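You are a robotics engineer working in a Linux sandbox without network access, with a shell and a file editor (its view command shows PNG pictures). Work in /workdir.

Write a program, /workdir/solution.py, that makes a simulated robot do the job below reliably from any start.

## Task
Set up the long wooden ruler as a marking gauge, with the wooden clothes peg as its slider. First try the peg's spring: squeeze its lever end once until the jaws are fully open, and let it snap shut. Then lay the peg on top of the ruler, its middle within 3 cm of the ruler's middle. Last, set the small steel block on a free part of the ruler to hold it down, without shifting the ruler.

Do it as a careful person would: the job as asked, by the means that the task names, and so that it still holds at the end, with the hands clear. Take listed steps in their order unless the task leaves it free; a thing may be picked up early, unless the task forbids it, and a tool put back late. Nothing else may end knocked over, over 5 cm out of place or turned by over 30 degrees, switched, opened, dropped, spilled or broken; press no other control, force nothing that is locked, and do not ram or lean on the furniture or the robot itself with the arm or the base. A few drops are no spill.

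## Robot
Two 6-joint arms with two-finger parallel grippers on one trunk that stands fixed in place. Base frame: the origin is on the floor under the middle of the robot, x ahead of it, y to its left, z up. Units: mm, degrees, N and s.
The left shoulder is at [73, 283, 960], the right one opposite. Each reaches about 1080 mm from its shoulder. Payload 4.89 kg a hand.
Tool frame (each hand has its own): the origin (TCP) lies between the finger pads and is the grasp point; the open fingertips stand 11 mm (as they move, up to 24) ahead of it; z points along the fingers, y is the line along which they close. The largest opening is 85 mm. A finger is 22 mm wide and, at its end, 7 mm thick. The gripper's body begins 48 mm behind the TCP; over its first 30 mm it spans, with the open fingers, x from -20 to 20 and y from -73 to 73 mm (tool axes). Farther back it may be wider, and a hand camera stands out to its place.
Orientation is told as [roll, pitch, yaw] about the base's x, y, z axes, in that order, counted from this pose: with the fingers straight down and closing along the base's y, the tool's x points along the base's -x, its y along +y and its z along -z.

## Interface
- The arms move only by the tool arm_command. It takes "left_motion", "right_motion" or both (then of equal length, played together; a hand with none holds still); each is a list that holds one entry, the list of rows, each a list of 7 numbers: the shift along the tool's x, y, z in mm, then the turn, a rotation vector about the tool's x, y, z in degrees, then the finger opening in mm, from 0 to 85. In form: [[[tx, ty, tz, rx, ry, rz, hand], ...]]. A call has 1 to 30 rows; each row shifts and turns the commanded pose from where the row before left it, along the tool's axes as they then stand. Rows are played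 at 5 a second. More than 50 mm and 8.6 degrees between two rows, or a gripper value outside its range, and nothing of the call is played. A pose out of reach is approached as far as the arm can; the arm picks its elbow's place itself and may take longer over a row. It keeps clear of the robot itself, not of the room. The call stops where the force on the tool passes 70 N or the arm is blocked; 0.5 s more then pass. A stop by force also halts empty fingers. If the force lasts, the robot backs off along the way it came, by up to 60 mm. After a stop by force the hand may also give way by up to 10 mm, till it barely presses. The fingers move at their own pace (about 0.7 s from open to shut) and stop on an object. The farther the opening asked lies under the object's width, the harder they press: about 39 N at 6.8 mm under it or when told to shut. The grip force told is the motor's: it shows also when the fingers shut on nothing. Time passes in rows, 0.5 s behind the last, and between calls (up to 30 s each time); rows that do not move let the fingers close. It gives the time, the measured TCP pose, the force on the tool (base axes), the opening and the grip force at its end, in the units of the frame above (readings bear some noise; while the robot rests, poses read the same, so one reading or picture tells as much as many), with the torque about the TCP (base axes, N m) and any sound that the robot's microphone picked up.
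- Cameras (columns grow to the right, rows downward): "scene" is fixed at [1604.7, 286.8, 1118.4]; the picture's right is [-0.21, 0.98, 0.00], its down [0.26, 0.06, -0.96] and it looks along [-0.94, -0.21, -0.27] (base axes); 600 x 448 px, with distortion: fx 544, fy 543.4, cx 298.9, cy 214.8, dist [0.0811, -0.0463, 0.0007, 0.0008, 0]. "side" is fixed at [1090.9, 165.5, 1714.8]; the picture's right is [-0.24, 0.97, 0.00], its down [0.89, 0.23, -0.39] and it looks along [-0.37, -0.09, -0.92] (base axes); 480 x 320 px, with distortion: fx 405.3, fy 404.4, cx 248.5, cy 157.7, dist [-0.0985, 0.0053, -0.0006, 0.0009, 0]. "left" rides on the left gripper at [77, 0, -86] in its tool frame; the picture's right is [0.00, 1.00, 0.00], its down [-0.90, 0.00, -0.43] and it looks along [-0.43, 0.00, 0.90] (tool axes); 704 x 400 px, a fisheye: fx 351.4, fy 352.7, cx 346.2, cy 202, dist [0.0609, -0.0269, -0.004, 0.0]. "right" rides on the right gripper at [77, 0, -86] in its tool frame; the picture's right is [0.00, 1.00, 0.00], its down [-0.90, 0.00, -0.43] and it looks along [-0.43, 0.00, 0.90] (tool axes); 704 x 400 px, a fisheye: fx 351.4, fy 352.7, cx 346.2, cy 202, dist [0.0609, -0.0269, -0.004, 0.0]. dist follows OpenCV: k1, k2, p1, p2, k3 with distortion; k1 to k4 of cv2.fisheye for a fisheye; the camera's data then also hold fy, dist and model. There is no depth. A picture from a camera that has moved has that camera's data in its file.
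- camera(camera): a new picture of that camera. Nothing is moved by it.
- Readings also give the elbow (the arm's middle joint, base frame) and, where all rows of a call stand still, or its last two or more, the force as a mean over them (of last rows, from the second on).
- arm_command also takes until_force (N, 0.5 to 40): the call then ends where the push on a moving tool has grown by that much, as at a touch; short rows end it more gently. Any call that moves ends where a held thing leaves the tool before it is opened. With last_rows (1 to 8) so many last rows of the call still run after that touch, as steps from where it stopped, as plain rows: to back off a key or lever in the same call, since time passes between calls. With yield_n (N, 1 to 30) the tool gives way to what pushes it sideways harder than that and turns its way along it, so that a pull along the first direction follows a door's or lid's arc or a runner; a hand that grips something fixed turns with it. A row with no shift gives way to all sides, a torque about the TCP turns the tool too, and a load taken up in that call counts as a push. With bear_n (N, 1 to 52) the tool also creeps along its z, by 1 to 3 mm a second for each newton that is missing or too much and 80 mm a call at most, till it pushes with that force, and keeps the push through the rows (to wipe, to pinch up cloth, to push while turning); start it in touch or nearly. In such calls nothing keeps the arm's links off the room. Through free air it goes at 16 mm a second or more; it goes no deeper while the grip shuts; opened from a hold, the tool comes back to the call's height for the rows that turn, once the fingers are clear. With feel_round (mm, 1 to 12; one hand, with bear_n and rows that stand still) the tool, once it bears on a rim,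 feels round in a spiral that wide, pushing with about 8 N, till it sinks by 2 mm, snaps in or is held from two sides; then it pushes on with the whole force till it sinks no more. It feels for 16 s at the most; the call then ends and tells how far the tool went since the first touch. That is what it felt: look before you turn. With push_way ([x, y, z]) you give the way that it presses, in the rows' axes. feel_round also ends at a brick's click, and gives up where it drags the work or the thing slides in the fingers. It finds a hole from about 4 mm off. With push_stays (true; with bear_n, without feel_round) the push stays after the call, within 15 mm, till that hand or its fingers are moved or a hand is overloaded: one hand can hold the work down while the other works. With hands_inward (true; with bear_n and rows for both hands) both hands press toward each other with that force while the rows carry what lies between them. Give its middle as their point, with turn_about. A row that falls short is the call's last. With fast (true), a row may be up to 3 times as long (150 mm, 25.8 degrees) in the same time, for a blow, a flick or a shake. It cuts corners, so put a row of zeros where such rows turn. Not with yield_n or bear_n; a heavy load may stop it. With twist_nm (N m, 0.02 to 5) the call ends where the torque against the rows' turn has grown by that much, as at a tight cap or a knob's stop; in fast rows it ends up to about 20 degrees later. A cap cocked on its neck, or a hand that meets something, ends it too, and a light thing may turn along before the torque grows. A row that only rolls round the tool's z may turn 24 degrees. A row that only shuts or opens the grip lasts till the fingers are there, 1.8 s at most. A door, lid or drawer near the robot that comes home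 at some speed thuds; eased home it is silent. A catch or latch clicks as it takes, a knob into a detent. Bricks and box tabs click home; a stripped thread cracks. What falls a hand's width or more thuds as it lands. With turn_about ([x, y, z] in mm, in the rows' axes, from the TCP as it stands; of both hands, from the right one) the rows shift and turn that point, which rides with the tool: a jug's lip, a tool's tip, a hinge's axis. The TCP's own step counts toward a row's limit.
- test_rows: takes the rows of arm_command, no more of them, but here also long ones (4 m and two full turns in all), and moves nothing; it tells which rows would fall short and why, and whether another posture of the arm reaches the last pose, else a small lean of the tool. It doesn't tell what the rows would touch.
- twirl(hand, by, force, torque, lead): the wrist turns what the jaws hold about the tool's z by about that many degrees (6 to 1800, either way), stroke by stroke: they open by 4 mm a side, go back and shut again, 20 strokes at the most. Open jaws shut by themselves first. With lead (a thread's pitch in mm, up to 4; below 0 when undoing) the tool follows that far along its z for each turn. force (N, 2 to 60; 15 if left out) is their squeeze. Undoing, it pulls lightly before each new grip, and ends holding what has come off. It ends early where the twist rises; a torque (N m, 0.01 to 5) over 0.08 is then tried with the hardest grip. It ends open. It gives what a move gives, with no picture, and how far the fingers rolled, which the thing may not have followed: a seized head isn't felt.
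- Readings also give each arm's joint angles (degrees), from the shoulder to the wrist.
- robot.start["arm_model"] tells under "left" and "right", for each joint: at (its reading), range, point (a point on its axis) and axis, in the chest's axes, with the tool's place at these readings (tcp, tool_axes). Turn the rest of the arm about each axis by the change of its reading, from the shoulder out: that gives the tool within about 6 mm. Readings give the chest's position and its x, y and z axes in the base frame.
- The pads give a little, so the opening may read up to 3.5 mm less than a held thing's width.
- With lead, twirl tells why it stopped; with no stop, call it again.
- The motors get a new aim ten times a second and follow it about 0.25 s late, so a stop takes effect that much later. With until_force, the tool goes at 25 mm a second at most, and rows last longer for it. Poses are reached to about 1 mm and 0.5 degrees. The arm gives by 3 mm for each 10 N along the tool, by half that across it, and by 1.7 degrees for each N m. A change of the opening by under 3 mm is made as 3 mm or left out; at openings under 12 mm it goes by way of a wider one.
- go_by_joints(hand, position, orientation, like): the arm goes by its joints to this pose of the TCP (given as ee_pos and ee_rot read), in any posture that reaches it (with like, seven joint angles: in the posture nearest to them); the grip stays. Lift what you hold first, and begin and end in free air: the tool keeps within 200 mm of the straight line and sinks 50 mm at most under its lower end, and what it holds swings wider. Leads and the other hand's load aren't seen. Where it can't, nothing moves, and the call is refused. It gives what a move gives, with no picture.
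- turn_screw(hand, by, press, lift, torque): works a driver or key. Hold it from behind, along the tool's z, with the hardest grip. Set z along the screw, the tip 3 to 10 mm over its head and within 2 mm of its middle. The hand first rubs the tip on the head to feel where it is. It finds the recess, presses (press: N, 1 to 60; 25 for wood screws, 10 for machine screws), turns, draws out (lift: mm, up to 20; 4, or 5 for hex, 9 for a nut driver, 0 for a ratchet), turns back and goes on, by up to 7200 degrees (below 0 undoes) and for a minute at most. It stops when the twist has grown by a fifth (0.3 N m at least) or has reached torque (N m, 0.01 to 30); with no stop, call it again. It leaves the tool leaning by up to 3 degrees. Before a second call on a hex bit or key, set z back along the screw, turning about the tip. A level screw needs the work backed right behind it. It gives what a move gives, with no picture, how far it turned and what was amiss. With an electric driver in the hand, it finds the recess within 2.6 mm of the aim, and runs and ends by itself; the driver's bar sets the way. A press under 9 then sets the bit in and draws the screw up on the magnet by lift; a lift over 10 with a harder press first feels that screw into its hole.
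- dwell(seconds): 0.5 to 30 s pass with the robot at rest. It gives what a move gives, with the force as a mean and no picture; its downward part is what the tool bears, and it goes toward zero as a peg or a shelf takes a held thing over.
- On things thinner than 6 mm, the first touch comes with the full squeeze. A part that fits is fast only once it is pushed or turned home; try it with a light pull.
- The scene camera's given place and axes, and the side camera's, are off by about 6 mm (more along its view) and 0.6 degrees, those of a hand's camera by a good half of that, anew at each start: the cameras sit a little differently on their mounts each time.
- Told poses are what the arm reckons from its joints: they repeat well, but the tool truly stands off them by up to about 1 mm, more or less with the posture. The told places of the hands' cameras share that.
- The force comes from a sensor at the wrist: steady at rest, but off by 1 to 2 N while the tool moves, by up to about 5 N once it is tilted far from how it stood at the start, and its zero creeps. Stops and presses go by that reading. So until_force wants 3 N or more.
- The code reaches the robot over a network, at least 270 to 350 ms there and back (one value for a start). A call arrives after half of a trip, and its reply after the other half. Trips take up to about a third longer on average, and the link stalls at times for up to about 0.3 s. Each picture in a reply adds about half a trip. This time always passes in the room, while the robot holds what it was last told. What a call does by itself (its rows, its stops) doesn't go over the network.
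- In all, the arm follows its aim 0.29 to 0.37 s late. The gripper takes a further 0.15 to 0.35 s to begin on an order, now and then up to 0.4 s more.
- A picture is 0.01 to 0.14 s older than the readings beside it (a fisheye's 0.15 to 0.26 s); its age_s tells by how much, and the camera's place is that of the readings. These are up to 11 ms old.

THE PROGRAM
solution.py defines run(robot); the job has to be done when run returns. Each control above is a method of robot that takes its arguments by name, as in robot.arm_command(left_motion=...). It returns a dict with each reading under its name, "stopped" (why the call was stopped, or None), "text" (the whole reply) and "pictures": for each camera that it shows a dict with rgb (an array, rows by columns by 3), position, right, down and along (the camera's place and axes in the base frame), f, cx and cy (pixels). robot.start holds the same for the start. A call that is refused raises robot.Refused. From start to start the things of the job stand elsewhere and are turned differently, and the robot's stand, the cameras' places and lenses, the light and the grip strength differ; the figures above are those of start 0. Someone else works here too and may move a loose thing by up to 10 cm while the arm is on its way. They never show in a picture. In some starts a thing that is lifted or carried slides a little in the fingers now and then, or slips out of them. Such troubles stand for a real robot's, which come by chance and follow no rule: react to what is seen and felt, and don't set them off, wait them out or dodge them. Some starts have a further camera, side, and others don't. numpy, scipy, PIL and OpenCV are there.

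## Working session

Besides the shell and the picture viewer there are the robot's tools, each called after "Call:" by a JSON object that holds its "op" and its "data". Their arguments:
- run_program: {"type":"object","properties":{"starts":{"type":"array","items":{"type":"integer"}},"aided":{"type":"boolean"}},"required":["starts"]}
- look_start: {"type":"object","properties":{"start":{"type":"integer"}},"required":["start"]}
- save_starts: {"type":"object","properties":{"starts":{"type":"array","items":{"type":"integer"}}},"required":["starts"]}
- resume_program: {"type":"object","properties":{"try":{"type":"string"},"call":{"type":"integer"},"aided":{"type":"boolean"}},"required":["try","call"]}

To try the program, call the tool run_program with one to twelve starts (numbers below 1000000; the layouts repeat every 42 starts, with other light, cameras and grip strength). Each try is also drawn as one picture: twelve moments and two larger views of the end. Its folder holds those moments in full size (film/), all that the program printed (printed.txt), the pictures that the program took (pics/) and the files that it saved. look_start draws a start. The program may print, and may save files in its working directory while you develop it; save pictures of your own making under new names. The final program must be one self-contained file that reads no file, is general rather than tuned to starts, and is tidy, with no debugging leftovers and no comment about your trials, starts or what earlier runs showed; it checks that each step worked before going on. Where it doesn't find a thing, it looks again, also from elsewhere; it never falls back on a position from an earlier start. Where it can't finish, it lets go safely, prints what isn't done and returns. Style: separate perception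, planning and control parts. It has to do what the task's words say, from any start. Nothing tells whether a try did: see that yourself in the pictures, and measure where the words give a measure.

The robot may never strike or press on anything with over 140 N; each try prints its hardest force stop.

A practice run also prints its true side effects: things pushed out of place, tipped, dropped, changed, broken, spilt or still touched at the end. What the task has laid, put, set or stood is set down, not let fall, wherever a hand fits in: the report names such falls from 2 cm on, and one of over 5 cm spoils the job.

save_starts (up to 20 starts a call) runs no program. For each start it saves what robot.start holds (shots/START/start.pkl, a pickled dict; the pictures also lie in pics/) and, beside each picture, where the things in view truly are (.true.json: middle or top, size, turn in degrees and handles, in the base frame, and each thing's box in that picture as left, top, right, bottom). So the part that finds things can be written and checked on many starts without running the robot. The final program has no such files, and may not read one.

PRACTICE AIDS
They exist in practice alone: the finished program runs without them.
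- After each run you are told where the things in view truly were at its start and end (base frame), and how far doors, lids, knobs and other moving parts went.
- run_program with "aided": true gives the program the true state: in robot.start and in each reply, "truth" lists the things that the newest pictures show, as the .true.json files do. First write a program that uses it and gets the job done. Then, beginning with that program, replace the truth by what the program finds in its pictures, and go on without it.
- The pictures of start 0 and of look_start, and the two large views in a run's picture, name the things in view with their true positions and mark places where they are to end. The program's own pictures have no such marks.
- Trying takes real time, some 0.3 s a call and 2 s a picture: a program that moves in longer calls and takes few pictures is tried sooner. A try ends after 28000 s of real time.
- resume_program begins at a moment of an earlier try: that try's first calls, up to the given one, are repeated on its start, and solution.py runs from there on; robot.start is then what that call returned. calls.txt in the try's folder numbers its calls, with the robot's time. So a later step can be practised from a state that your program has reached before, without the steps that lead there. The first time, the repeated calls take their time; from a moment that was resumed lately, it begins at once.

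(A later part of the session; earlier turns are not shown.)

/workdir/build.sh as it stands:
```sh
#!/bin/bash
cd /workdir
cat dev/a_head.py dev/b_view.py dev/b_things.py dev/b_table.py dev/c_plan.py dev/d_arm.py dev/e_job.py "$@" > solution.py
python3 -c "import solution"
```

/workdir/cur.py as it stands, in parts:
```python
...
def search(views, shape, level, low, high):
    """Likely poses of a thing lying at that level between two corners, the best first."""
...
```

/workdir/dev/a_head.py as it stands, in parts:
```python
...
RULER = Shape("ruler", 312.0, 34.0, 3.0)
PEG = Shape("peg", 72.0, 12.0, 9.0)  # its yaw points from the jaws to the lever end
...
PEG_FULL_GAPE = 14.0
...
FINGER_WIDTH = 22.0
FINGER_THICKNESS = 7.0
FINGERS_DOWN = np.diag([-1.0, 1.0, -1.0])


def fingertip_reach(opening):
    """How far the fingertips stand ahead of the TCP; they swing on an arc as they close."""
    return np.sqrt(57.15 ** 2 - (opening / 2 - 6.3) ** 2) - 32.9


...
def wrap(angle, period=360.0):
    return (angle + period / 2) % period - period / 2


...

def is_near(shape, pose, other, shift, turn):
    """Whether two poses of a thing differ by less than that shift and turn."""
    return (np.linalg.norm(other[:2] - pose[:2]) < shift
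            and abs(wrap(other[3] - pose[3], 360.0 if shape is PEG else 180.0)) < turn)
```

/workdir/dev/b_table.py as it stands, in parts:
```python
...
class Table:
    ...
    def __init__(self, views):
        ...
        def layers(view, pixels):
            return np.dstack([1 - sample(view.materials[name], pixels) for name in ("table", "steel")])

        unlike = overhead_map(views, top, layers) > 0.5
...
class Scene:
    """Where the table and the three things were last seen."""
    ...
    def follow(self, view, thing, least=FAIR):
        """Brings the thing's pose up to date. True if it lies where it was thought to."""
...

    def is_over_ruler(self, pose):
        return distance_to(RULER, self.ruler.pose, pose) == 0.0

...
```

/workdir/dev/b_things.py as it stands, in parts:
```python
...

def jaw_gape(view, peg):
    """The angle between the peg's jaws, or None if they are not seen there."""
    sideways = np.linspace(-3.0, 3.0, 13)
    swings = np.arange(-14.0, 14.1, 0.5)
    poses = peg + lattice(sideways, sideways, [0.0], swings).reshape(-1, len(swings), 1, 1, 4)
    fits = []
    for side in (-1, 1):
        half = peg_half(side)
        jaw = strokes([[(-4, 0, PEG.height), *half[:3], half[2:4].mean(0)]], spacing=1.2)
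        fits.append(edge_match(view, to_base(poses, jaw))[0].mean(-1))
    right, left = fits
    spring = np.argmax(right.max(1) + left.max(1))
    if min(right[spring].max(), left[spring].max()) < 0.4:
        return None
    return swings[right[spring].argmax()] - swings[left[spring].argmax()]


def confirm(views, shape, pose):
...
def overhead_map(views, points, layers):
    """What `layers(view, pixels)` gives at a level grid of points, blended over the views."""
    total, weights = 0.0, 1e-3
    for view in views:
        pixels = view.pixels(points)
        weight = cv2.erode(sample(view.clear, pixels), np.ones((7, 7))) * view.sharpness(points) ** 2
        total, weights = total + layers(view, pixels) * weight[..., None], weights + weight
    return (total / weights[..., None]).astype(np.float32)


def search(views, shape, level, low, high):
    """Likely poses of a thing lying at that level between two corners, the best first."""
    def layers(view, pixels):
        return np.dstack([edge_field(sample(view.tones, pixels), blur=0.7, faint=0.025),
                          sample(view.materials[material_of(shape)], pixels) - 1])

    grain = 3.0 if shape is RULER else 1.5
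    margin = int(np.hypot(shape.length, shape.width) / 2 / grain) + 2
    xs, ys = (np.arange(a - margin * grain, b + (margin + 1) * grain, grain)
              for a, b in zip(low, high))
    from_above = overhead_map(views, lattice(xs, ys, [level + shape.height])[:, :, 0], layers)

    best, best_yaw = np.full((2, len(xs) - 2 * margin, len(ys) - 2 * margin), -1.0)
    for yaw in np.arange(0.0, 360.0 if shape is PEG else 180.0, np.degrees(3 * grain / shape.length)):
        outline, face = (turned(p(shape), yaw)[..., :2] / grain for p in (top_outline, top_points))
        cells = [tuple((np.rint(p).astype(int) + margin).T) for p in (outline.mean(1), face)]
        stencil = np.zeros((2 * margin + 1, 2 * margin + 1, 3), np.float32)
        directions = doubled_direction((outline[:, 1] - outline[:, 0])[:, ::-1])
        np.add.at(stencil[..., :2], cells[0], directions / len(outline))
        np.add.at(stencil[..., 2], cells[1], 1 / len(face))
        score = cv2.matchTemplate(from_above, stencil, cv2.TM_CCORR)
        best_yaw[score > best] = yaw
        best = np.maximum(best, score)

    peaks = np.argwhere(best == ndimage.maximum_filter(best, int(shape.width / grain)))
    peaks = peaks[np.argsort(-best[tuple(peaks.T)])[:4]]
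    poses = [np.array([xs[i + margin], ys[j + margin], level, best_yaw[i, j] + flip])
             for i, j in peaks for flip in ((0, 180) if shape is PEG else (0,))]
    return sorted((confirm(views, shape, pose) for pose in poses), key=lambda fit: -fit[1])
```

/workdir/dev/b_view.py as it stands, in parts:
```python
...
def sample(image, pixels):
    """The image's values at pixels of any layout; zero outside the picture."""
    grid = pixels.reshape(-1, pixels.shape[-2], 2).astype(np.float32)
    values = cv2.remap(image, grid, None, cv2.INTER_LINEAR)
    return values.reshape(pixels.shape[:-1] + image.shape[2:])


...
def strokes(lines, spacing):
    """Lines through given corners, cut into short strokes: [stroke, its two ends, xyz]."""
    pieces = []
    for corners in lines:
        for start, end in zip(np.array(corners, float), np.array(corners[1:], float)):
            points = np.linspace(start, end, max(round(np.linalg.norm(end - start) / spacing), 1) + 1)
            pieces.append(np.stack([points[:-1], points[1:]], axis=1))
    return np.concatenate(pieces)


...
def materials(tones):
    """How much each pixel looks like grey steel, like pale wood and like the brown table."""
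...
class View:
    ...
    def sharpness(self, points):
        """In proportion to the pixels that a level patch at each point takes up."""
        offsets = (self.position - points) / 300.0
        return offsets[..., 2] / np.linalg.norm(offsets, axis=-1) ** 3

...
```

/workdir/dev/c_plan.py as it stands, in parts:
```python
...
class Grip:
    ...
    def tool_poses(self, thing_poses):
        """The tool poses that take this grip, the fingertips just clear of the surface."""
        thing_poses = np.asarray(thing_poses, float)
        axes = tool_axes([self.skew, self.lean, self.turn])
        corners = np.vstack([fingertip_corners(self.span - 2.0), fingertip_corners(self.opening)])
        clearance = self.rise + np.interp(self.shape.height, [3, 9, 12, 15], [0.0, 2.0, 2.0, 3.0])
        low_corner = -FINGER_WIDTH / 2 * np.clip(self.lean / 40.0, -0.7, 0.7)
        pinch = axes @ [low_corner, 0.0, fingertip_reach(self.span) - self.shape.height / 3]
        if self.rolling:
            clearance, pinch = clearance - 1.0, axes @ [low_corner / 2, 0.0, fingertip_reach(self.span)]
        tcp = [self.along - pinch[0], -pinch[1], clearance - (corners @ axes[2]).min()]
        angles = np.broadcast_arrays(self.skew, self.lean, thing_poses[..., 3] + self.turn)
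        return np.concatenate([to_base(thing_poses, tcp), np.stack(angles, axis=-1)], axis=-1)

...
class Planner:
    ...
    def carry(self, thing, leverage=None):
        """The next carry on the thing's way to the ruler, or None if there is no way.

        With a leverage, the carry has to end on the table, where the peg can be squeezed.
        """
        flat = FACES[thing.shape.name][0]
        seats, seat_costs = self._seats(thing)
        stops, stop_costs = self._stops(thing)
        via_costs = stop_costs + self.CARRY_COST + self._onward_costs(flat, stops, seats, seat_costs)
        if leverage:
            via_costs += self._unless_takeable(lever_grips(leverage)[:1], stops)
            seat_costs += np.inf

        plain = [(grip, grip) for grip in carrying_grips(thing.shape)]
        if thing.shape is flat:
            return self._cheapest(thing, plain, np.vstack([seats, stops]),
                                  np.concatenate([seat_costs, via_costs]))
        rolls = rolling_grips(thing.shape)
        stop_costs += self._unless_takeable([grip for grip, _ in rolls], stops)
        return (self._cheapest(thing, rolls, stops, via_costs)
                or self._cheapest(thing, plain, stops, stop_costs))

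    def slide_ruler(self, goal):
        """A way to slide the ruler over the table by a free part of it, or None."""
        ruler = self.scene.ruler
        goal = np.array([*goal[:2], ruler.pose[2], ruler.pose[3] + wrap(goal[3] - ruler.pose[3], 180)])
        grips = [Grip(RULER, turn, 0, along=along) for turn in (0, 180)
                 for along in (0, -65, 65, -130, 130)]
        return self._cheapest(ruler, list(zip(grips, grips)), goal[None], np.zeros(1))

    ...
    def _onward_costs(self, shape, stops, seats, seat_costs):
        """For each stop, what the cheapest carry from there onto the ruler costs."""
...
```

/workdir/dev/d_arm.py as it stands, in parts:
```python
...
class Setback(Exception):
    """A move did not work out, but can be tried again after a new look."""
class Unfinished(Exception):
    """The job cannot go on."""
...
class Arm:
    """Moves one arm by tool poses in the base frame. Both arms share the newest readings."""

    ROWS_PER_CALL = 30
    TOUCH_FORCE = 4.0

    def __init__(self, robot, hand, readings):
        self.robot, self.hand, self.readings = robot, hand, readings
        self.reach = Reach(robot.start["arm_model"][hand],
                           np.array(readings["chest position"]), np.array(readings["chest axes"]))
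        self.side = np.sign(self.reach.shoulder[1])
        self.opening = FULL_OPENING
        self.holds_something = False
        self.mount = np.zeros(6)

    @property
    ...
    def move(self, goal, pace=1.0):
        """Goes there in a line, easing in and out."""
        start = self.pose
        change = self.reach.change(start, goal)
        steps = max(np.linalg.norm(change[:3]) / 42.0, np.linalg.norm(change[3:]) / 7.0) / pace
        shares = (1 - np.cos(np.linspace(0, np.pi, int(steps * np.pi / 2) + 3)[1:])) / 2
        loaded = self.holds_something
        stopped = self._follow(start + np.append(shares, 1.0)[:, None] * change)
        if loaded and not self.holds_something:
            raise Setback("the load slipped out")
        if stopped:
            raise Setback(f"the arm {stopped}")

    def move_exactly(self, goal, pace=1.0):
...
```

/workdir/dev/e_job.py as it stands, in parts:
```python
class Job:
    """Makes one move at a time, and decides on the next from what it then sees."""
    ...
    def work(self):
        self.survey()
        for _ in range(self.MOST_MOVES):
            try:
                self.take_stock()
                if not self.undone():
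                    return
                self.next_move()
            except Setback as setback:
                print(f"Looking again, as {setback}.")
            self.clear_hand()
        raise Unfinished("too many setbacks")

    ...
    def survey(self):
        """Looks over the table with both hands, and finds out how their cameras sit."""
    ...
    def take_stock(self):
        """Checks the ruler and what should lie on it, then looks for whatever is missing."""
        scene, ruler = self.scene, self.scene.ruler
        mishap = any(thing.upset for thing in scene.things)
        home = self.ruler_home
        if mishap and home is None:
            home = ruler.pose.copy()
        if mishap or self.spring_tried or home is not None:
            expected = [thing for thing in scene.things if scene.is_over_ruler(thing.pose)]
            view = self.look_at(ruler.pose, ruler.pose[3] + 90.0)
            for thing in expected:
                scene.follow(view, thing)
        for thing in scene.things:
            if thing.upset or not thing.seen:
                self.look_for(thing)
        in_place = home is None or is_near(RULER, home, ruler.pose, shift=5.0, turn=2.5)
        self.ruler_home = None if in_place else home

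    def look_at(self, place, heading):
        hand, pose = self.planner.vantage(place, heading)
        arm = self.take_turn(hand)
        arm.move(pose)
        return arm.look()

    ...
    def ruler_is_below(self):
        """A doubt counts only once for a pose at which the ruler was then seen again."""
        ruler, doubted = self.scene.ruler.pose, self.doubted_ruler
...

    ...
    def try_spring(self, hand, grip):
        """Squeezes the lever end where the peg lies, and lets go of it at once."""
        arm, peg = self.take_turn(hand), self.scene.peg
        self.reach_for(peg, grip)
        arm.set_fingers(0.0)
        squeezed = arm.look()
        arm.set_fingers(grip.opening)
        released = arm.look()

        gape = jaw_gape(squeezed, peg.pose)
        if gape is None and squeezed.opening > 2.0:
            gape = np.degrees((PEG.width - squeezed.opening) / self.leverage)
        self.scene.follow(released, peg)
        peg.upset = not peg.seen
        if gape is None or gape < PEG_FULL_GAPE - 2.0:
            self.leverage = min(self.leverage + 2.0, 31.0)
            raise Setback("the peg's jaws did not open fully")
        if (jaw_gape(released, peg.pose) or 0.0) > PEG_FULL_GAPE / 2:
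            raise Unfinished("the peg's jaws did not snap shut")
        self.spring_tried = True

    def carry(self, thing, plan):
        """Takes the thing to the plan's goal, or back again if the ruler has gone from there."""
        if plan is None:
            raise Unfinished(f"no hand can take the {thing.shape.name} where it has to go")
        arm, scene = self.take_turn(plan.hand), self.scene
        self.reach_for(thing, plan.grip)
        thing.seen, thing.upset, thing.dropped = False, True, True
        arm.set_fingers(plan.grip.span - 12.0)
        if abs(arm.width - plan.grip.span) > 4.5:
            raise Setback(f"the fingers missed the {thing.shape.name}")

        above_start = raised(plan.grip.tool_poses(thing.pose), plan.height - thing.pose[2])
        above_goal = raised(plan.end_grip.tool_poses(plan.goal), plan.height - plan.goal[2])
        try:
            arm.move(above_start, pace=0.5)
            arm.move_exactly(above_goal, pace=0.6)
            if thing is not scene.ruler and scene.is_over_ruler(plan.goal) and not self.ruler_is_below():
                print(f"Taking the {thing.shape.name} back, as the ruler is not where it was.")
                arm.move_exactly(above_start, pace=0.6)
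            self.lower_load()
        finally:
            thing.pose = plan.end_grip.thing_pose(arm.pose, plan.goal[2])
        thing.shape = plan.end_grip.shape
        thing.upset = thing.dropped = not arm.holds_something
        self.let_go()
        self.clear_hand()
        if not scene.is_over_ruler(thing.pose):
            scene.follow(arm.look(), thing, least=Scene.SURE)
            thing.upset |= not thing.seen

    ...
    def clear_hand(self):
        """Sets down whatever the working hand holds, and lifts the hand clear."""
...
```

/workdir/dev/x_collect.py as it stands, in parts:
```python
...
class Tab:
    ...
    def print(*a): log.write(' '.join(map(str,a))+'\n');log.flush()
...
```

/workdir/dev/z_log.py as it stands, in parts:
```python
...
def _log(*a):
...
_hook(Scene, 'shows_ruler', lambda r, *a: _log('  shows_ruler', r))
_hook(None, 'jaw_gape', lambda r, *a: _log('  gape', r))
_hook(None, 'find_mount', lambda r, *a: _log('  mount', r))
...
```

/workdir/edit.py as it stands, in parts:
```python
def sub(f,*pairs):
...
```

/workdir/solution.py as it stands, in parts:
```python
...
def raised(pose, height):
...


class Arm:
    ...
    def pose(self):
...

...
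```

```bash
cd /workdir && for s in 110 122; do echo == $s; grep -n -A34 'FAULT peg' runs/016_start$s/log.txt | cut -c1-130; done
```

```text
== 110
13:FAULT peg [907.54, -224.93, 760.0, 90.27]
14-look 6 70.9 right [907.6, -225.1, 910.7, -0.2, 0.1, 45.3] 85.2
15-look 7 77.0 right [907.6, -224.8, 910.7, 0.1, 0.0, -44.5] 85.2
16-  fit peg 9.0 [1011.88, -194.34, 760.0, 94.03] 0.38
17-look 8 86.9 right [903.6, -142.0, 905.4, -6.7, -13.5, 45.8] 85.2
18-look 9 93.2 right [903.6, -141.8, 905.3, 13.4, -6.9, -45.7] 85.2
19-  fit peg 9.0 [1011.52, -195.68, 760.0, 92.7] 0.34
20-look 10 103.4 right [940.9, -400.4, 909.6, 0.1, 0.1, 45.5] 85.2
21-look 11 109.5 right [940.8, -400.2, 909.4, 0.0, 0.2, -44.7] 85.2
22-  fit peg 9.0 [727.84, -529.7, 760.0, 271.17] 0.31
23-look 12 118.5 right [750.5, -129.5, 909.1, -0.1, -0.2, 45.2] 85.2
24-look 13 124.6 right [750.1, -129.2, 910.2, -0.2, -0.2, -44.9] 85.2
25-  fit peg 9.0 [646.36, 83.28, 760.0, 89.88] 0.37
26-look 14 132.9 right [750.3, -400.3, 909.6, 0.2, -0.2, 45.5] 85.2
27-look 15 139.0 right [750.7, -400.4, 909.6, -0.4, 0.1, -44.5] 85.2
28-  fit peg 9.0 [631.58, -526.08, 760.0, 269.39] 0.27
29-look 16 150.1 left [904.3, 143.1, 906.7, -13.7, -6.5, 46.1] 85.2
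30-look 17 156.4 left [902.9, 142.0, 904.9, 6.9, -13.3, -45.2] 85.2
31-  fit peg 9.0 [907.77, 107.41, 760.0, 89.58] 0.66
32-SQUEEZE ('left', 0)
33-look 18 168.2 left [907.5, 145.2, 855.9, -0.3, 0.1, 89.1] 85.2
34-  follow peg True [908.32, 105.99, 760.0, 89.76] 0.73
35-look 19 172.2 left [908.5, 143.4, 806.3, 0.2, -0.2, 89.7] 30.1
36-  follow peg True [908.06, 106.18, 760.0, 89.6] 0.71
37-  feel True 760.01 30.1 [-0.4, 0.4, 1.6]
38-look 20 179.0 left [908.5, 144.2, 785.8, -0.2, 0.1, 89.8] 30.1
39-  follow peg True [908.52, 106.23, 760.01, 89.68] 0.65
40-  fingers 0.0 5.3 36.2
41-look 21 182.5 left [908.5, 144.2, 785.7, 0.0, 0.5, 89.7] 5.3
42-  fingers 30.0 29.4 0.0
43-look 22 184.8 left [908.5, 144.2, 785.7, 0.0, 0.5, 89.8] 29.4
44-  gape 13.5
45-  follow peg True [908.14, 106.14, 760.01, 89.42] 0.69
46-  gape -1.0
47-  fingers 85.0 85.2 0.0
== 122
13:FAULT peg [783.09, 131.33, 762.0, 90.01]
14-SQUEEZE ('left', 0)
15-look 6 74.4 left [782.4, 169.1, 857.6, 0.3, 0.0, 89.8] 85.2
16-  follow peg False [783.09, 131.33, 762.0, 90.01] -0.26
17-look 7 79.5 left [783.1, 131.4, 912.4, 0.0, -0.2, 45.1] 85.2
18-look 8 85.6 left [783.2, 131.4, 912.3, 0.0, -0.3, -44.8] 85.2
19-  fit peg 9.0 [674.27, 171.9, 765.0, 273.15] 0.31
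20-look 9 95.6 left [749.9, 129.7, 912.8, 0.1, -0.2, 44.8] 85.2
21-look 10 101.9 left [750.0, 130.0, 911.2, -0.2, 0.3, -44.8] 85.2
22-  fit peg 9.0 [647.47, 333.73, 762.0, 90.21] 0.3
23-look 11 110.7 left [902.4, 141.9, 907.8, -13.6, -6.6, 45.8] 85.2
24-look 12 117.0 left [903.0, 141.9, 907.0, 7.0, -13.6, -45.6] 85.2
25-  fit peg 9.0 [1019.32, 254.4, 762.0, 111.97] 0.31
26-look 13 130.3 right [749.8, -130.2, 912.3, -0.3, 0.2, 45.0] 85.2
27-look 14 136.4 right [749.6, -130.2, 912.7, 0.2, -0.1, -44.7] 85.2
28-  fit peg 9.0 [781.98, -197.89, 762.0, 89.9] 0.76
29-SQUEEZE ('right', 0)
30-look 15 147.5 right [780.9, -159.5, 857.9, 0.1, -0.4, 89.7] 85.2
31-  follow peg True [782.18, -198.44, 762.0, 89.92] 0.75
32-look 16 150.7 right [782.7, -161.0, 808.1, -0.1, 0.1, 89.7] 29.5
33-  follow peg False [714.41, -181.69, 762.0, 79.32] 0.73
34-  fingers 85.0 85.2 0.1
35-SQUEEZE ('right', 0)
36-look 17 159.3 right [721.0, -144.6, 858.2, -0.1, 0.1, 79.6] 85.2
37-  follow peg True [713.11, -180.83, 762.0, 79.12] 0.78
38-look 18 162.4 right [720.9, -143.8, 807.8, 0.3, 0.2, 79.1] 30.5
39-  follow peg True [712.72, -181.26, 762.0, 79.04] 0.71
40-  feel True 759.8 30.5 [-0.2, 0.2, 1.9]
41-look 19 169.5 right [720.1, -143.4, 786.0, -0.1, -0.1, 79.1] 30.5
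42-  follow peg True [713.0, -181.18, 759.8, 79.08] 0.77
43-  fingers 0.0 4.8 23.9
44-look 20 172.8 right [720.1, -143.4, 786.0, -0.1, -0.1, 79.1] 4.8
45-  fingers 30.0 29.5 0.1
46-look 21 175.3 right [720.1, -143.4, 786.0, -0.1, -0.1, 79.1] 29.5
47-  gape 13.5
```

```bash
cd /workdir && cat > t19.py <<'EOF'
import glob, re, numpy as np, ast
rows=[]
for f in sorted(glob.glob('runs/01[145]_start*/log.txt')):
    L=open(f).read().split('\n')
    P=[(l.split()[0], np.array(ast.literal_eval(re.search(r'\[.*?\]',l).group(0)))) for l in L if re.match(r'\s+(fit|follow) ruler',l)]
    d=[(round(float(np.linalg.norm(b[1][:2]-a[1][:2])),1), round(float((b[1][3]-a[1][3]+90)%180-90),1)) for a,b in zip(P,P[1:])]
    print(f[5:-8], d[:8])
EOF
python3 t19.py
```

```text
011_start85 [(0.5, -0.1), (0.4, 0.0), (0.3, -0.1)]
011_start86 [(0.5, -0.0), (0.3, 0.0), (0.3, 0.0)]
011_start87 [(0.6, 0.0), (0.1, -0.0), (0.2, -0.0)]
011_start88 [(0.4, -0.0), (0.8, 0.0), (0.2, -0.1), (0.4, -0.0)]
011_start89 [(1.4, -0.0), (0.2, -0.0), (0.4, -0.0)]
011_start90 [(0.5, 0.0), (0.2, 0.0), (0.3, -0.0), (0.4, 0.0), (0.3, -0.0), (0.2, 0.0), (0.2, -0.0), (0.2, 0.0)]
011_start92 [(0.8, -0.2), (0.4, 0.0), (0.5, 0.0), (0.2, 0.1)]
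011_start93 [(0.5, -0.0), (0.5, 0.1), (0.4, 0.0)]
011_start94 [(0.9, -0.0), (0.2, 0.0), (0.4, 0.0), (0.2, 0.0)]
011_start95 [(1.5, -0.2), (0.2, 0.1), (0.8, -0.0), (0.2, -0.1), (0.4, 0.1)]
011_start96 [(1.0, -0.2), (0.2, 0.1), (0.3, -0.1), (0.2, 0.0)]
011_start97 [(3.7, 0.2), (0.2, -0.0), (0.2, 0.0)]
014_start100 [(0.8, 0.0), (0.2, -0.0), (0.2, 0.0)]
014_start101 [(1.1, -0.0), (0.2, -0.0), (0.1, 0.0), (0.2, -0.0), (0.2, 0.1)]
014_start102 [(0.9, 0.1), (0.4, -0.0), (0.4, 0.0), (0.2, 0.0), (0.2, -0.1)]
014_start103 [(1.5, -0.2), (0.1, 0.0), (0.2, 0.0), (0.2, 0.0)]
014_start104 [(1.7, -0.1), (0.5, -0.0), (0.2, 0.0), (0.5, 0.0), (0.9, -0.0)]
014_start105 [(0.2, -0.1), (0.1, -0.0), (0.4, 0.0)]
014_start106 [(1.0, -0.2), (0.4, 0.0), (0.3, -0.0), (0.3, 0.0)]
014_start107 [(0.5, -0.0), (0.1, 0.0), (0.1, -0.0), (0.4, 0.0)]
014_start108 [(1.3, -0.0), (0.6, -0.0), (0.2, -0.0), (0.2, -0.0)]
014_start111 [(0.7, 0.0), (0.2, -0.0), (1.3, -0.0), (0.4, 0.0)]
014_start98 [(1.6, 0.1), (2.3, 0.0), (0.3, -0.0), (0.3, 0.0)]
014_start99 [(1.5, -0.1), (0.1, -0.1), (0.4, -0.0)]
015_start110 [(0.5, -0.1), (0.2, 0.1), (0.2, 0.0)]
015_start113 [(0.4, -0.1), (0.2, 0.0), (0.4, -0.1)]
015_start114 [(0.5, 0.0), (0.2, -0.0), (0.5, -0.0), (0.2, -0.0)]
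015_start115 [(5.0, -0.1), (0.3, 0.0), (0.4, 0.1), (0.3, 0.0), (0.3, 0.0)]
015_start116 [(0.7, -0.0), (0.1, 0.0), (0.2, -0.1)]
015_start117 [(0.9, 0.0), (0.1, 0.0), (0.4, -0.2)]
015_start118 [(1.1, 0.1), (0.2, -0.1), (0.2, -0.0)]
015_start119 [(1.1, -0.1), (0.3, 0.1), (0.2, -0.0)]
015_start120 [(2.9, -0.4), (0.1, 0.0), (0.3, -0.1)]
015_start121 [(0.9, 0.0), (0.1, -0.0), (0.2, 0.0)]
015_start122 [(1.1, -0.0), (0.5, 0.0), (0.5, 0.2)]
015_start91 [(3.3, -0.4), (1.7, 0.1), (2.0, -0.0)]
```

```bash
cd /workdir && for d in runs/01[1456]_*; do echo -n "$(grep -B4 -m1 gape $d/log.txt | grep 'fingers 0.0' | awk '{print $3"/"$4}'):$(grep gape $d/log.txt | awk '{print $2}' | tr '\n' ',') "; done; echo; awk 'length>100 {print FILENAME": "FNR": "length}' dev/[a-e]_*.py; python3 -m pyflakes --version; python3 -m pycodestyle --version
```

```text
5.2/33.9:13.5,0.0, 4.9/30.1:13.5,-0.5, 4.7/20.7:13.5,-0.5, 4.7/39.8:14.0,0.0, 4.8/35.1:14.0,0.0, 4.8/38.2:13.5,0.0, 4.8/25.9:13.5,0.0, 4.8/25.4:14.0,1.0, 5.2/24.8:13.5,-0.5, 5.2/35.4:13.5,2.0, 4.8/37.2:13.5,0.0, 4.8/37.7:15.0,1.5, 4.8/42.3:13.5,-0.5, 4.9/41.9:13.5,-0.5, 5.2/31.7:13.5,0.0, 5.2/35.4:13.0,0.0, 4.8/25.6:13.0,-0.5, 4.9/27.7:14.0,-0.5, 5.3/41.7:13.5,0.0, 5.2/28.8:13.5,-0.5, 4.8/35.0:14.0,0.0, 5.1/42.9:13.5,-1.0, 5.3/42.9:13.5,-0.5, 4.8/26.4:14.0,-0.5, 5.3/35.3:13.5,-1.0, 5.1/40.2:13.5,-1.0, 4.8/31.9:13.5,0.0, 4.9/30.9:13.5,-1.0, 4.7/32.9:13.5,0.0, 4.8/26.9:13.5,0.0, 4.8/36.0:13.5,0.0, 4.8/35.5:14.0,0.0, 5.2/22.8:13.5,0.5, 5.1/42.0:13.5,-1.0, 5.3/23.9:13.0,-1.0, 5.3/37.2:13.0,-1.5, 5.3/36.2:13.5,-1.0, 4.7/32.8:13.5,-1.0, 4.8/35.5:13.5,-1.0, 4.8/23.9:13.5,0.0, 
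dev/b_table.py: 36: 103
dev/b_things.py: 99: 101
dev/b_things.py: 117: 102
dev/b_view.py: 42: 102
dev/c_plan.py: 107: 104
dev/c_plan.py: 224: 101
dev/c_plan.py: 241: 103
dev/e_job.py: 172: 105
python3.13: No module named pyflakes
python3.13: No module named pycodestyle
```

```bash
cd /workdir && export OMP_NUM_THREADS=1 && cat edit.py && cat > e1.py <<'EOF'
def rep(f, *pairs):
    s = open(f).read()
    for old, new in pairs:
        assert s.count(old) == 1, (f, old, s.count(old))
        s = s.replace(old, new)
    open(f, 'w').write(s)

rep('dev/e_job.py',
('''        mishap = any(thing.upset for thing in scene.things)
        home = self.ruler_home
        if mishap and home is None:
            home = ruler.pose.copy()
        if mishap or self.spring_tried or home is not None:
            expected = [thing for thing in scene.things if scene.is_over_ruler(thing.pose)]
            view = self.look_at(ruler.pose, ruler.pose[3] + 90.0)
            for thing in expected:
                scene.follow(view, thing)
''', '''        home = self.ruler_home
        if home is None and any(thing.upset for thing in scene.things):
            home = ruler.pose.copy()
        expected = [thing for thing in scene.things if scene.is_over_ruler(thing.pose)]
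        view = self.look_at(ruler.pose, ruler.pose[3] + 90.0)
        for thing in expected:
            scene.follow(view, thing)
'''),
('''        in_place = home is None or is_near(RULER, home, ruler.pose, shift=5.0, turn=2.5)
        self.ruler_home = None if in_place else home
''', '''        self.ruler_home = home if home is not None and scene.ruler_is_knocked_from(home) else None
'''),
('''        gape = jaw_gape(squeezed, peg.pose)
        if gape is None and squeezed.opening > 2.0:
            gape = np.degrees((PEG.width - squeezed.opening) / self.leverage)
''', '''        gape = max(seen_gape(squeezed, peg.pose), felt_gape(squeezed.opening, self.leverage))
'''),
('''        if gape is None or gape < PEG_FULL_GAPE - 2.0:''', '''        if gape < PEG_FULL_GAPE - 1.5:'''),
('''        if (jaw_gape(released, peg.pose) or 0.0) > PEG_FULL_GAPE / 2:''', '''        if seen_gape(released, peg.pose) > PEG_FULL_GAPE / 2:'''),
('''        above_start = raised(plan.grip''', '''        onto_ruler = thing is not scene.ruler and scene.is_over_ruler(plan.goal)
        above_start = raised(plan.grip'''),
('''            if thing is not scene.ruler and scene.is_over_ruler(plan.goal) and not self.ruler_is_below():''',
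 '''            if onto_ruler and not self.ruler_is_below():'''))

rep('dev/b_things.py',
('''def jaw_gape(view, peg):
    """The angle between the peg's jaws, or None if they are not seen there."""''',
 '''def seen_gape(view, peg):
    """The angle between the jaws of a peg at that pose; zero if they are not seen there."""'''),
('''< 0.4:
        return None
    return swings[right[spring].argmax()] - swings[left[spring].argmax()]
''', '''< 0.4:
        return 0.0
    return swings[right[spring].argmax()] - swings[left[spring].argmax()]


def felt_gape(opening, leverage):
    """The same angle, told by fingers that squeeze the lever end; zero if they are empty."""
    return np.degrees((PEG.width - PAD_GIVE - opening) / leverage) if opening > 2.0 else 0.0
'''),
('''        weight = cv2.erode(sample(view.clear, pixels), np.ones((7, 7))) * view.sharpness(points) ** 2
''', '''        clear = cv2.erode(sample(view.clear, pixels), np.ones((7, 7)))
        weight = clear * view.sharpness(points) ** 2
'''),
('''    for yaw in np.arange(0.0, 360.0 if shape is PEG else 180.0, np.degrees(3 * grain / shape.length)):
''', '''    for yaw in np.arange(0.0, yaw_period(shape), np.degrees(3 * grain / shape.length)):
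'''))

rep('dev/a_head.py',
('''FINGER_THICKNESS = 7.0
''', '''FINGER_THICKNESS = 7.0
PAD_GIVE = 0.5
'''),
('''def is_near(''', '''def yaw_period(shape):
    """The turn after which a thing looks the same again."""
    return 360.0 if shape is PEG else 180.0


def is_near('''),
('''360.0 if shape is PEG else 180.0)) < turn)''', '''yaw_period(shape))) < turn)'''))

rep('dev/b_view.py',
('''            points = np.linspace(start, end, max(round(np.linalg.norm(end - start) / spacing), 1) + 1)
''', '''            count = max(round(np.linalg.norm(end - start) / spacing), 1)
            points = np.linspace(start, end, count + 1)
'''))

rep('dev/b_table.py',
('''            return np.dstack([1 - sample(view.materials[name], pixels) for name in ("table", "steel")])
''', '''            return 1 - sample(np.dstack([view.materials["table"], view.materials["steel"]]), pixels)
'''),
('''    def is_over_ruler(self, pose):''', '''    def ruler_is_knocked_from(self, pose):
        """Whether the ruler lies a little off that pose; a far move is someone else's doing."""
        return (is_near(RULER, pose, self.ruler.pose, shift=35.0, turn=25.0)
                and not is_near(RULER, pose, self.ruler.pose, shift=5.0, turn=2.5))

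    def is_over_ruler(self, pose):'''))

rep('dev/c_plan.py',
('''            clearance, pinch = clearance - 1.0, axes @ [low_corner / 2, 0.0, fingertip_reach(self.span)]
''', '''            clearance -= 1.0
            pinch = axes @ [low_corner / 2, 0.0, fingertip_reach(self.span)]
'''),
('''        via_costs = stop_costs + self.CARRY_COST + self._onward_costs(flat, stops, seats, seat_costs)
''', '''        onward_costs = self._onward_costs(flat, stops, seats, seat_costs)
        via_costs = stop_costs + self.CARRY_COST + onward_costs
'''),
('''        goal = np.array([*goal[:2], ruler.pose[2], ruler.pose[3] + wrap(goal[3] - ruler.pose[3], 180)])
''', '''        yaw = ruler.pose[3] + wrap(goal[3] - ruler.pose[3], yaw_period(RULER))
        goal = np.array([*goal[:2], ruler.pose[2], yaw])
'''))
rep('dev/z_log.py', ("'jaw_gape', lambda r, *a: _log('  gape', r))", "'seen_gape', lambda r, *a: _log('  gape', r))\n_hook(None, 'felt_gape', lambda r, *a: _log('  felt', r))"))

for i, n in enumerate('a_head b_view b_things b_table c_plan d_arm e_job'.split()):
    f = f'dev/{n}.py'; s = open(f).read().strip('\n')
    open(f, 'w').write(('\n\n' if i else '') + s + '\n')
EOF
python3 e1.py && ./build.sh && awk 'length>100 {print FNR": "length}' solution.py
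python3 - <<'EOF'
import ast, re, collections
s=open('/workdir/solution.py').read(); t=ast.parse(s)
names=set()
for n in ast.walk(t):
    if isinstance(n,(ast.FunctionDef,ast.ClassDef)): names.add(n.name)
    elif isinstance(n,ast.Name) and isinstance(n.ctx,ast.Store): names.add(n.id)
    elif isinstance(n,ast.Attribute) and isinstance(n.ctx,ast.Store): names.add(n.attr)
    elif isinstance(n,ast.alias): names.add(n.asname or n.name)
    elif isinstance(n,ast.arg): names.add(n.arg)
print([n for n in names if len(re.findall(r'\b'+n+r'\b',s))<2], '\n\n\n\n' in s)
EOF
```

```text
def sub(f,*pairs):
    s=open(f).read()
    for a,b in pairs:
        if isinstance(a,tuple):
            i=s.index(a[0]);j=s.index(a[1],i);s=s[:i]+b+s[j:]
        else:
            assert s.count(a)==1,(f,a,s.count(a));s=s.replace(a,b)
    open(f,'w').write(s)
['run'] False
```

```bash
cd /workdir && export OMP_NUM_THREADS=1 && grep -h -i "the arm \|stopped" runs/*/printed.txt | sort | uniq -c | sort -rn | head -8 | cut -c1-250; grep -h -i "stop" runs/015_start115/calls.txt | head -5 | cut -c1-250; head -5 runs/015_start115/calls.txt | cut -c1-200
```

```text
      1 touch85 t 31.9 [780.0, -330.1, 771.2] [0.0, 0.0, 0.0] F [-0.3, 0.2, 1.6] w 85.2 gf 0.2 stopped in row 22 (right hand): the force on the tool changed by as much as was asked; the commanded pose now lies on the row's line, as far along as the t
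      1 touch60 t 40.3 [779.2, -329.8, 779.0] [0.0, 0.0, 0.0] F [-0.3, -0.2, 0.6] w 60.0 gf 0.2 stopped in row 13 (right hand): the force on the tool changed by as much as was asked; the commanded pose now lies on the row's line, as far along as the 
      1 touch40 t 47.9 [780.5, -330.4, 782.5] [0.0, 0.0, 0.0] F [0.5, -0.2, 1.5] w 40.0 gf 0.3 stopped in row 11 (right hand): the force on the tool changed by as much as was asked; the commanded pose now lies on the row's line, as far along as the t
      1 touch25 t 55.8 [779.9, -329.7, 784.1] [0.0, 0.0, 0.0] F [0.0, -0.1, 1.5] w 24.8 gf 0.1 stopped in row 11 (right hand): the force on the tool changed by as much as was asked; the commanded pose now lies on the row's line, as far along as the t
      1 touch12 t 63.5 [780.0, -330.0, 784.4] [0.0, 0.0, 0.0] F [0.0, -0.6, 0.7] w 12.0 gf 0.6 stopped in row 10 (right hand): the force on the tool changed by as much as was asked; the commanded pose now lies on the row's line, as far along as the t
      1 touch0 t 71.5 [779.9, -330.1, 784.0] [0.0, 0.0, 0.0] F [0.2, -0.6, 0.8] w 0.0 gf 25.3 stopped in row 11 (right hand): the force on the tool changed by as much as was asked; the commanded pose now lies on the row's line, as far along as the to
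      1 taken ['stopped', 'text', 'taken', 'truth', 'pictures']
      1 put t 35.6 [805.6, -204.3, 786.1] [0.0, -0.1, 89.9] F [0.0, 0.4, 1.0] w 11.2 gf 31.5 stopped in row 18 (right hand): the force on the tool changed by as much as was asked; the commanded pose now lies on the row's line, as far along as the too
1 3.8 s arm_command
2 6.8 s arm_command
3 7.1 s camera
4 10.7 s arm_command
5 11.1 s camera
```

```bash
cd /workdir && export OMP_NUM_THREADS=1 && python3 - <<'EOF'
from edit import sub
sub('dev/e_job.py',
('''        self.survey()
        for _ in range(self.MOST_MOVES):
            try:
                self.take_stock()
''','''        for _ in range(self.MOST_MOVES):
            try:
                self.clear_hand()
                if self.scene is None:
                    self.survey()
                self.take_stock()
'''),
('''                print(f"Looking again, as {setback}.")
            self.clear_hand()
''','''                print(f"Looking again, as {setback}.")
'''))
sub('dev/d_arm.py',
('''    TOUCH_FORCE = 4.0
''','''    TOUCH_FORCE = 4.0
    MOST_BUMPS = 3
'''),
('''        self.holds_something = False
''','''        self.holds_something = False
        self.bumps = 0
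'''),
('''            raise Setback(f"the arm {stopped}")
''','''            self.bumps += 1
            raise (Setback if self.bumps < self.MOST_BUMPS else Unfinished)(f"the arm {stopped}")
'''))
EOF
cat > dev/z_quit.py <<'EOF'

# practice only: gives up in mid-carry, or never finds the block
_below = Job.ruler_is_below
def _below2(self):
    if self.scene.ruler.pose[1] > 300: raise Unfinished("pretended trouble")
    return _below(self)
Job.ruler_is_below = _below2
_fit = Scene._best_fit
def _fit2(self, views, shape, place, within):
    pose, score = _fit(self, views, shape, place, within)
    return pose, (0.1 if shape.name == "block" and self.ruler.pose[1] < 300 else score)
Scene._best_fit = _fit2
EOF
./build.sh dev/z_log.py dev/z_quit.py
```

```text
(no output)
```

Call:
{"op": "run_program", "data": {"starts": [110,119], "aided": true}}

```text
start 110: the program ran to its end; ended at 208 s after 70 calls; force stops 0; side effects: none; picture: runs/017_start110/film.png
truly, at the start (base frame, mm): clothes peg lever middle [911.0, 102.0, 764.0], turned to -0.0 degrees (shut 0.0, open 14.0); clothes peg middle [905.0, 106.0, 764.0], turned -90.0 degrees; ruler middle [818.0, 403.0, 761.0], turned 85.0 degrees; steel block middle [835.0, 90.0, 767.0], turned 37.0 degrees
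truly, at the end (base frame, mm): clothes peg lever middle [820.0, 399.0, 767.0], turned to -0.0 degrees (shut 0.0, open 14.0); clothes peg middle [814.0, 403.0, 767.0], turned -96.0 degrees; ruler middle [818.0, 403.0, 761.0], turned 85.0 degrees; steel block middle [835.0, 90.0, 767.0], turned 37.0 degrees
truly, parts that move: clothes peg lever turns from 0 (shut) to 14 (open) degrees: -0 at the start, -0 to 14.1 on the way, -0 at the end; water mister trigger turns from 0 (shut) to 20 (open) degrees: -0 at the start, -0 to -0 on the way, -0 at the end; dial turns from 0 (shut) to 355 (open) degrees: 0 at the start, 0 to 0 on the way, 0 at the end
Looking again, as the load slipped out.
Had to stop: pretended trouble.
Not done: lay the peg on the ruler's middle; set the block on the ruler.

start 119: the program ran to its end; ended at 245 s after 69 calls; force stops 0; side effects: none; picture: runs/017_start119/film.png
truly, at the start (base frame, mm): clothes peg lever middle [904.0, -104.0, 764.0], turned to -0.0 degrees (shut 0.0, open 14.0); clothes peg middle [898.0, -100.0, 764.0], turned -90.0 degrees; ruler middle [808.0, 200.0, 761.0], turned -96.0 degrees; steel block middle [802.0, -111.0, 767.0], turned 41.0 degrees
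truly, at the end (base frame, mm): clothes peg lever middle [904.0, -104.0, 764.0], turned to -0.0 degrees (shut 0.0, open 14.0); clothes peg middle [898.0, -100.0, 764.0], turned -90.0 degrees; ruler middle [808.0, 200.0, 761.0], turned -96.0 degrees; steel block middle [802.0, -111.0, 767.0], turned 41.0 degrees
truly, parts that move: clothes peg lever turns from 0 (shut) to 14 (open) degrees: -0 at the start, -0 to -0 on the way, -0 at the end; dial turns from 0 (shut) to 355 (open) degrees: 0 at the start, 0 to 0 on the way, 0 at the end; water mister trigger turns from 0 (shut) to 20 (open) degrees: -0 at the start, -0 to -0 on the way, -0 at the end
Had to stop: the block is nowhere to be seen.
Not done: try the peg's spring; lay the peg on the ruler's middle; set the block on the ruler.
```

```bash
cd /workdir && export OMP_NUM_THREADS=1 && ./build.sh && grep -n "open(\|pickle\|truth\|_log" solution.py; md5sum solution.py; python3 -c "print([4200+43*i for i in range(41,-1,-1)])"
```

```text
cc795bb575e307b7f9a7771819df8d56  solution.py
[5963, 5920, 5877, 5834, 5791, 5748, 5705, 5662, 5619, 5576, 5533, 5490, 5447, 5404, 5361, 5318, 5275, 5232, 5189, 5146, 5103, 5060, 5017, 4974, 4931, 4888, 4845, 4802, 4759, 4716, 4673, 4630, 4587, 4544, 4501, 4458, 4415, 4372, 4329, 4286, 4243, 4200]
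```

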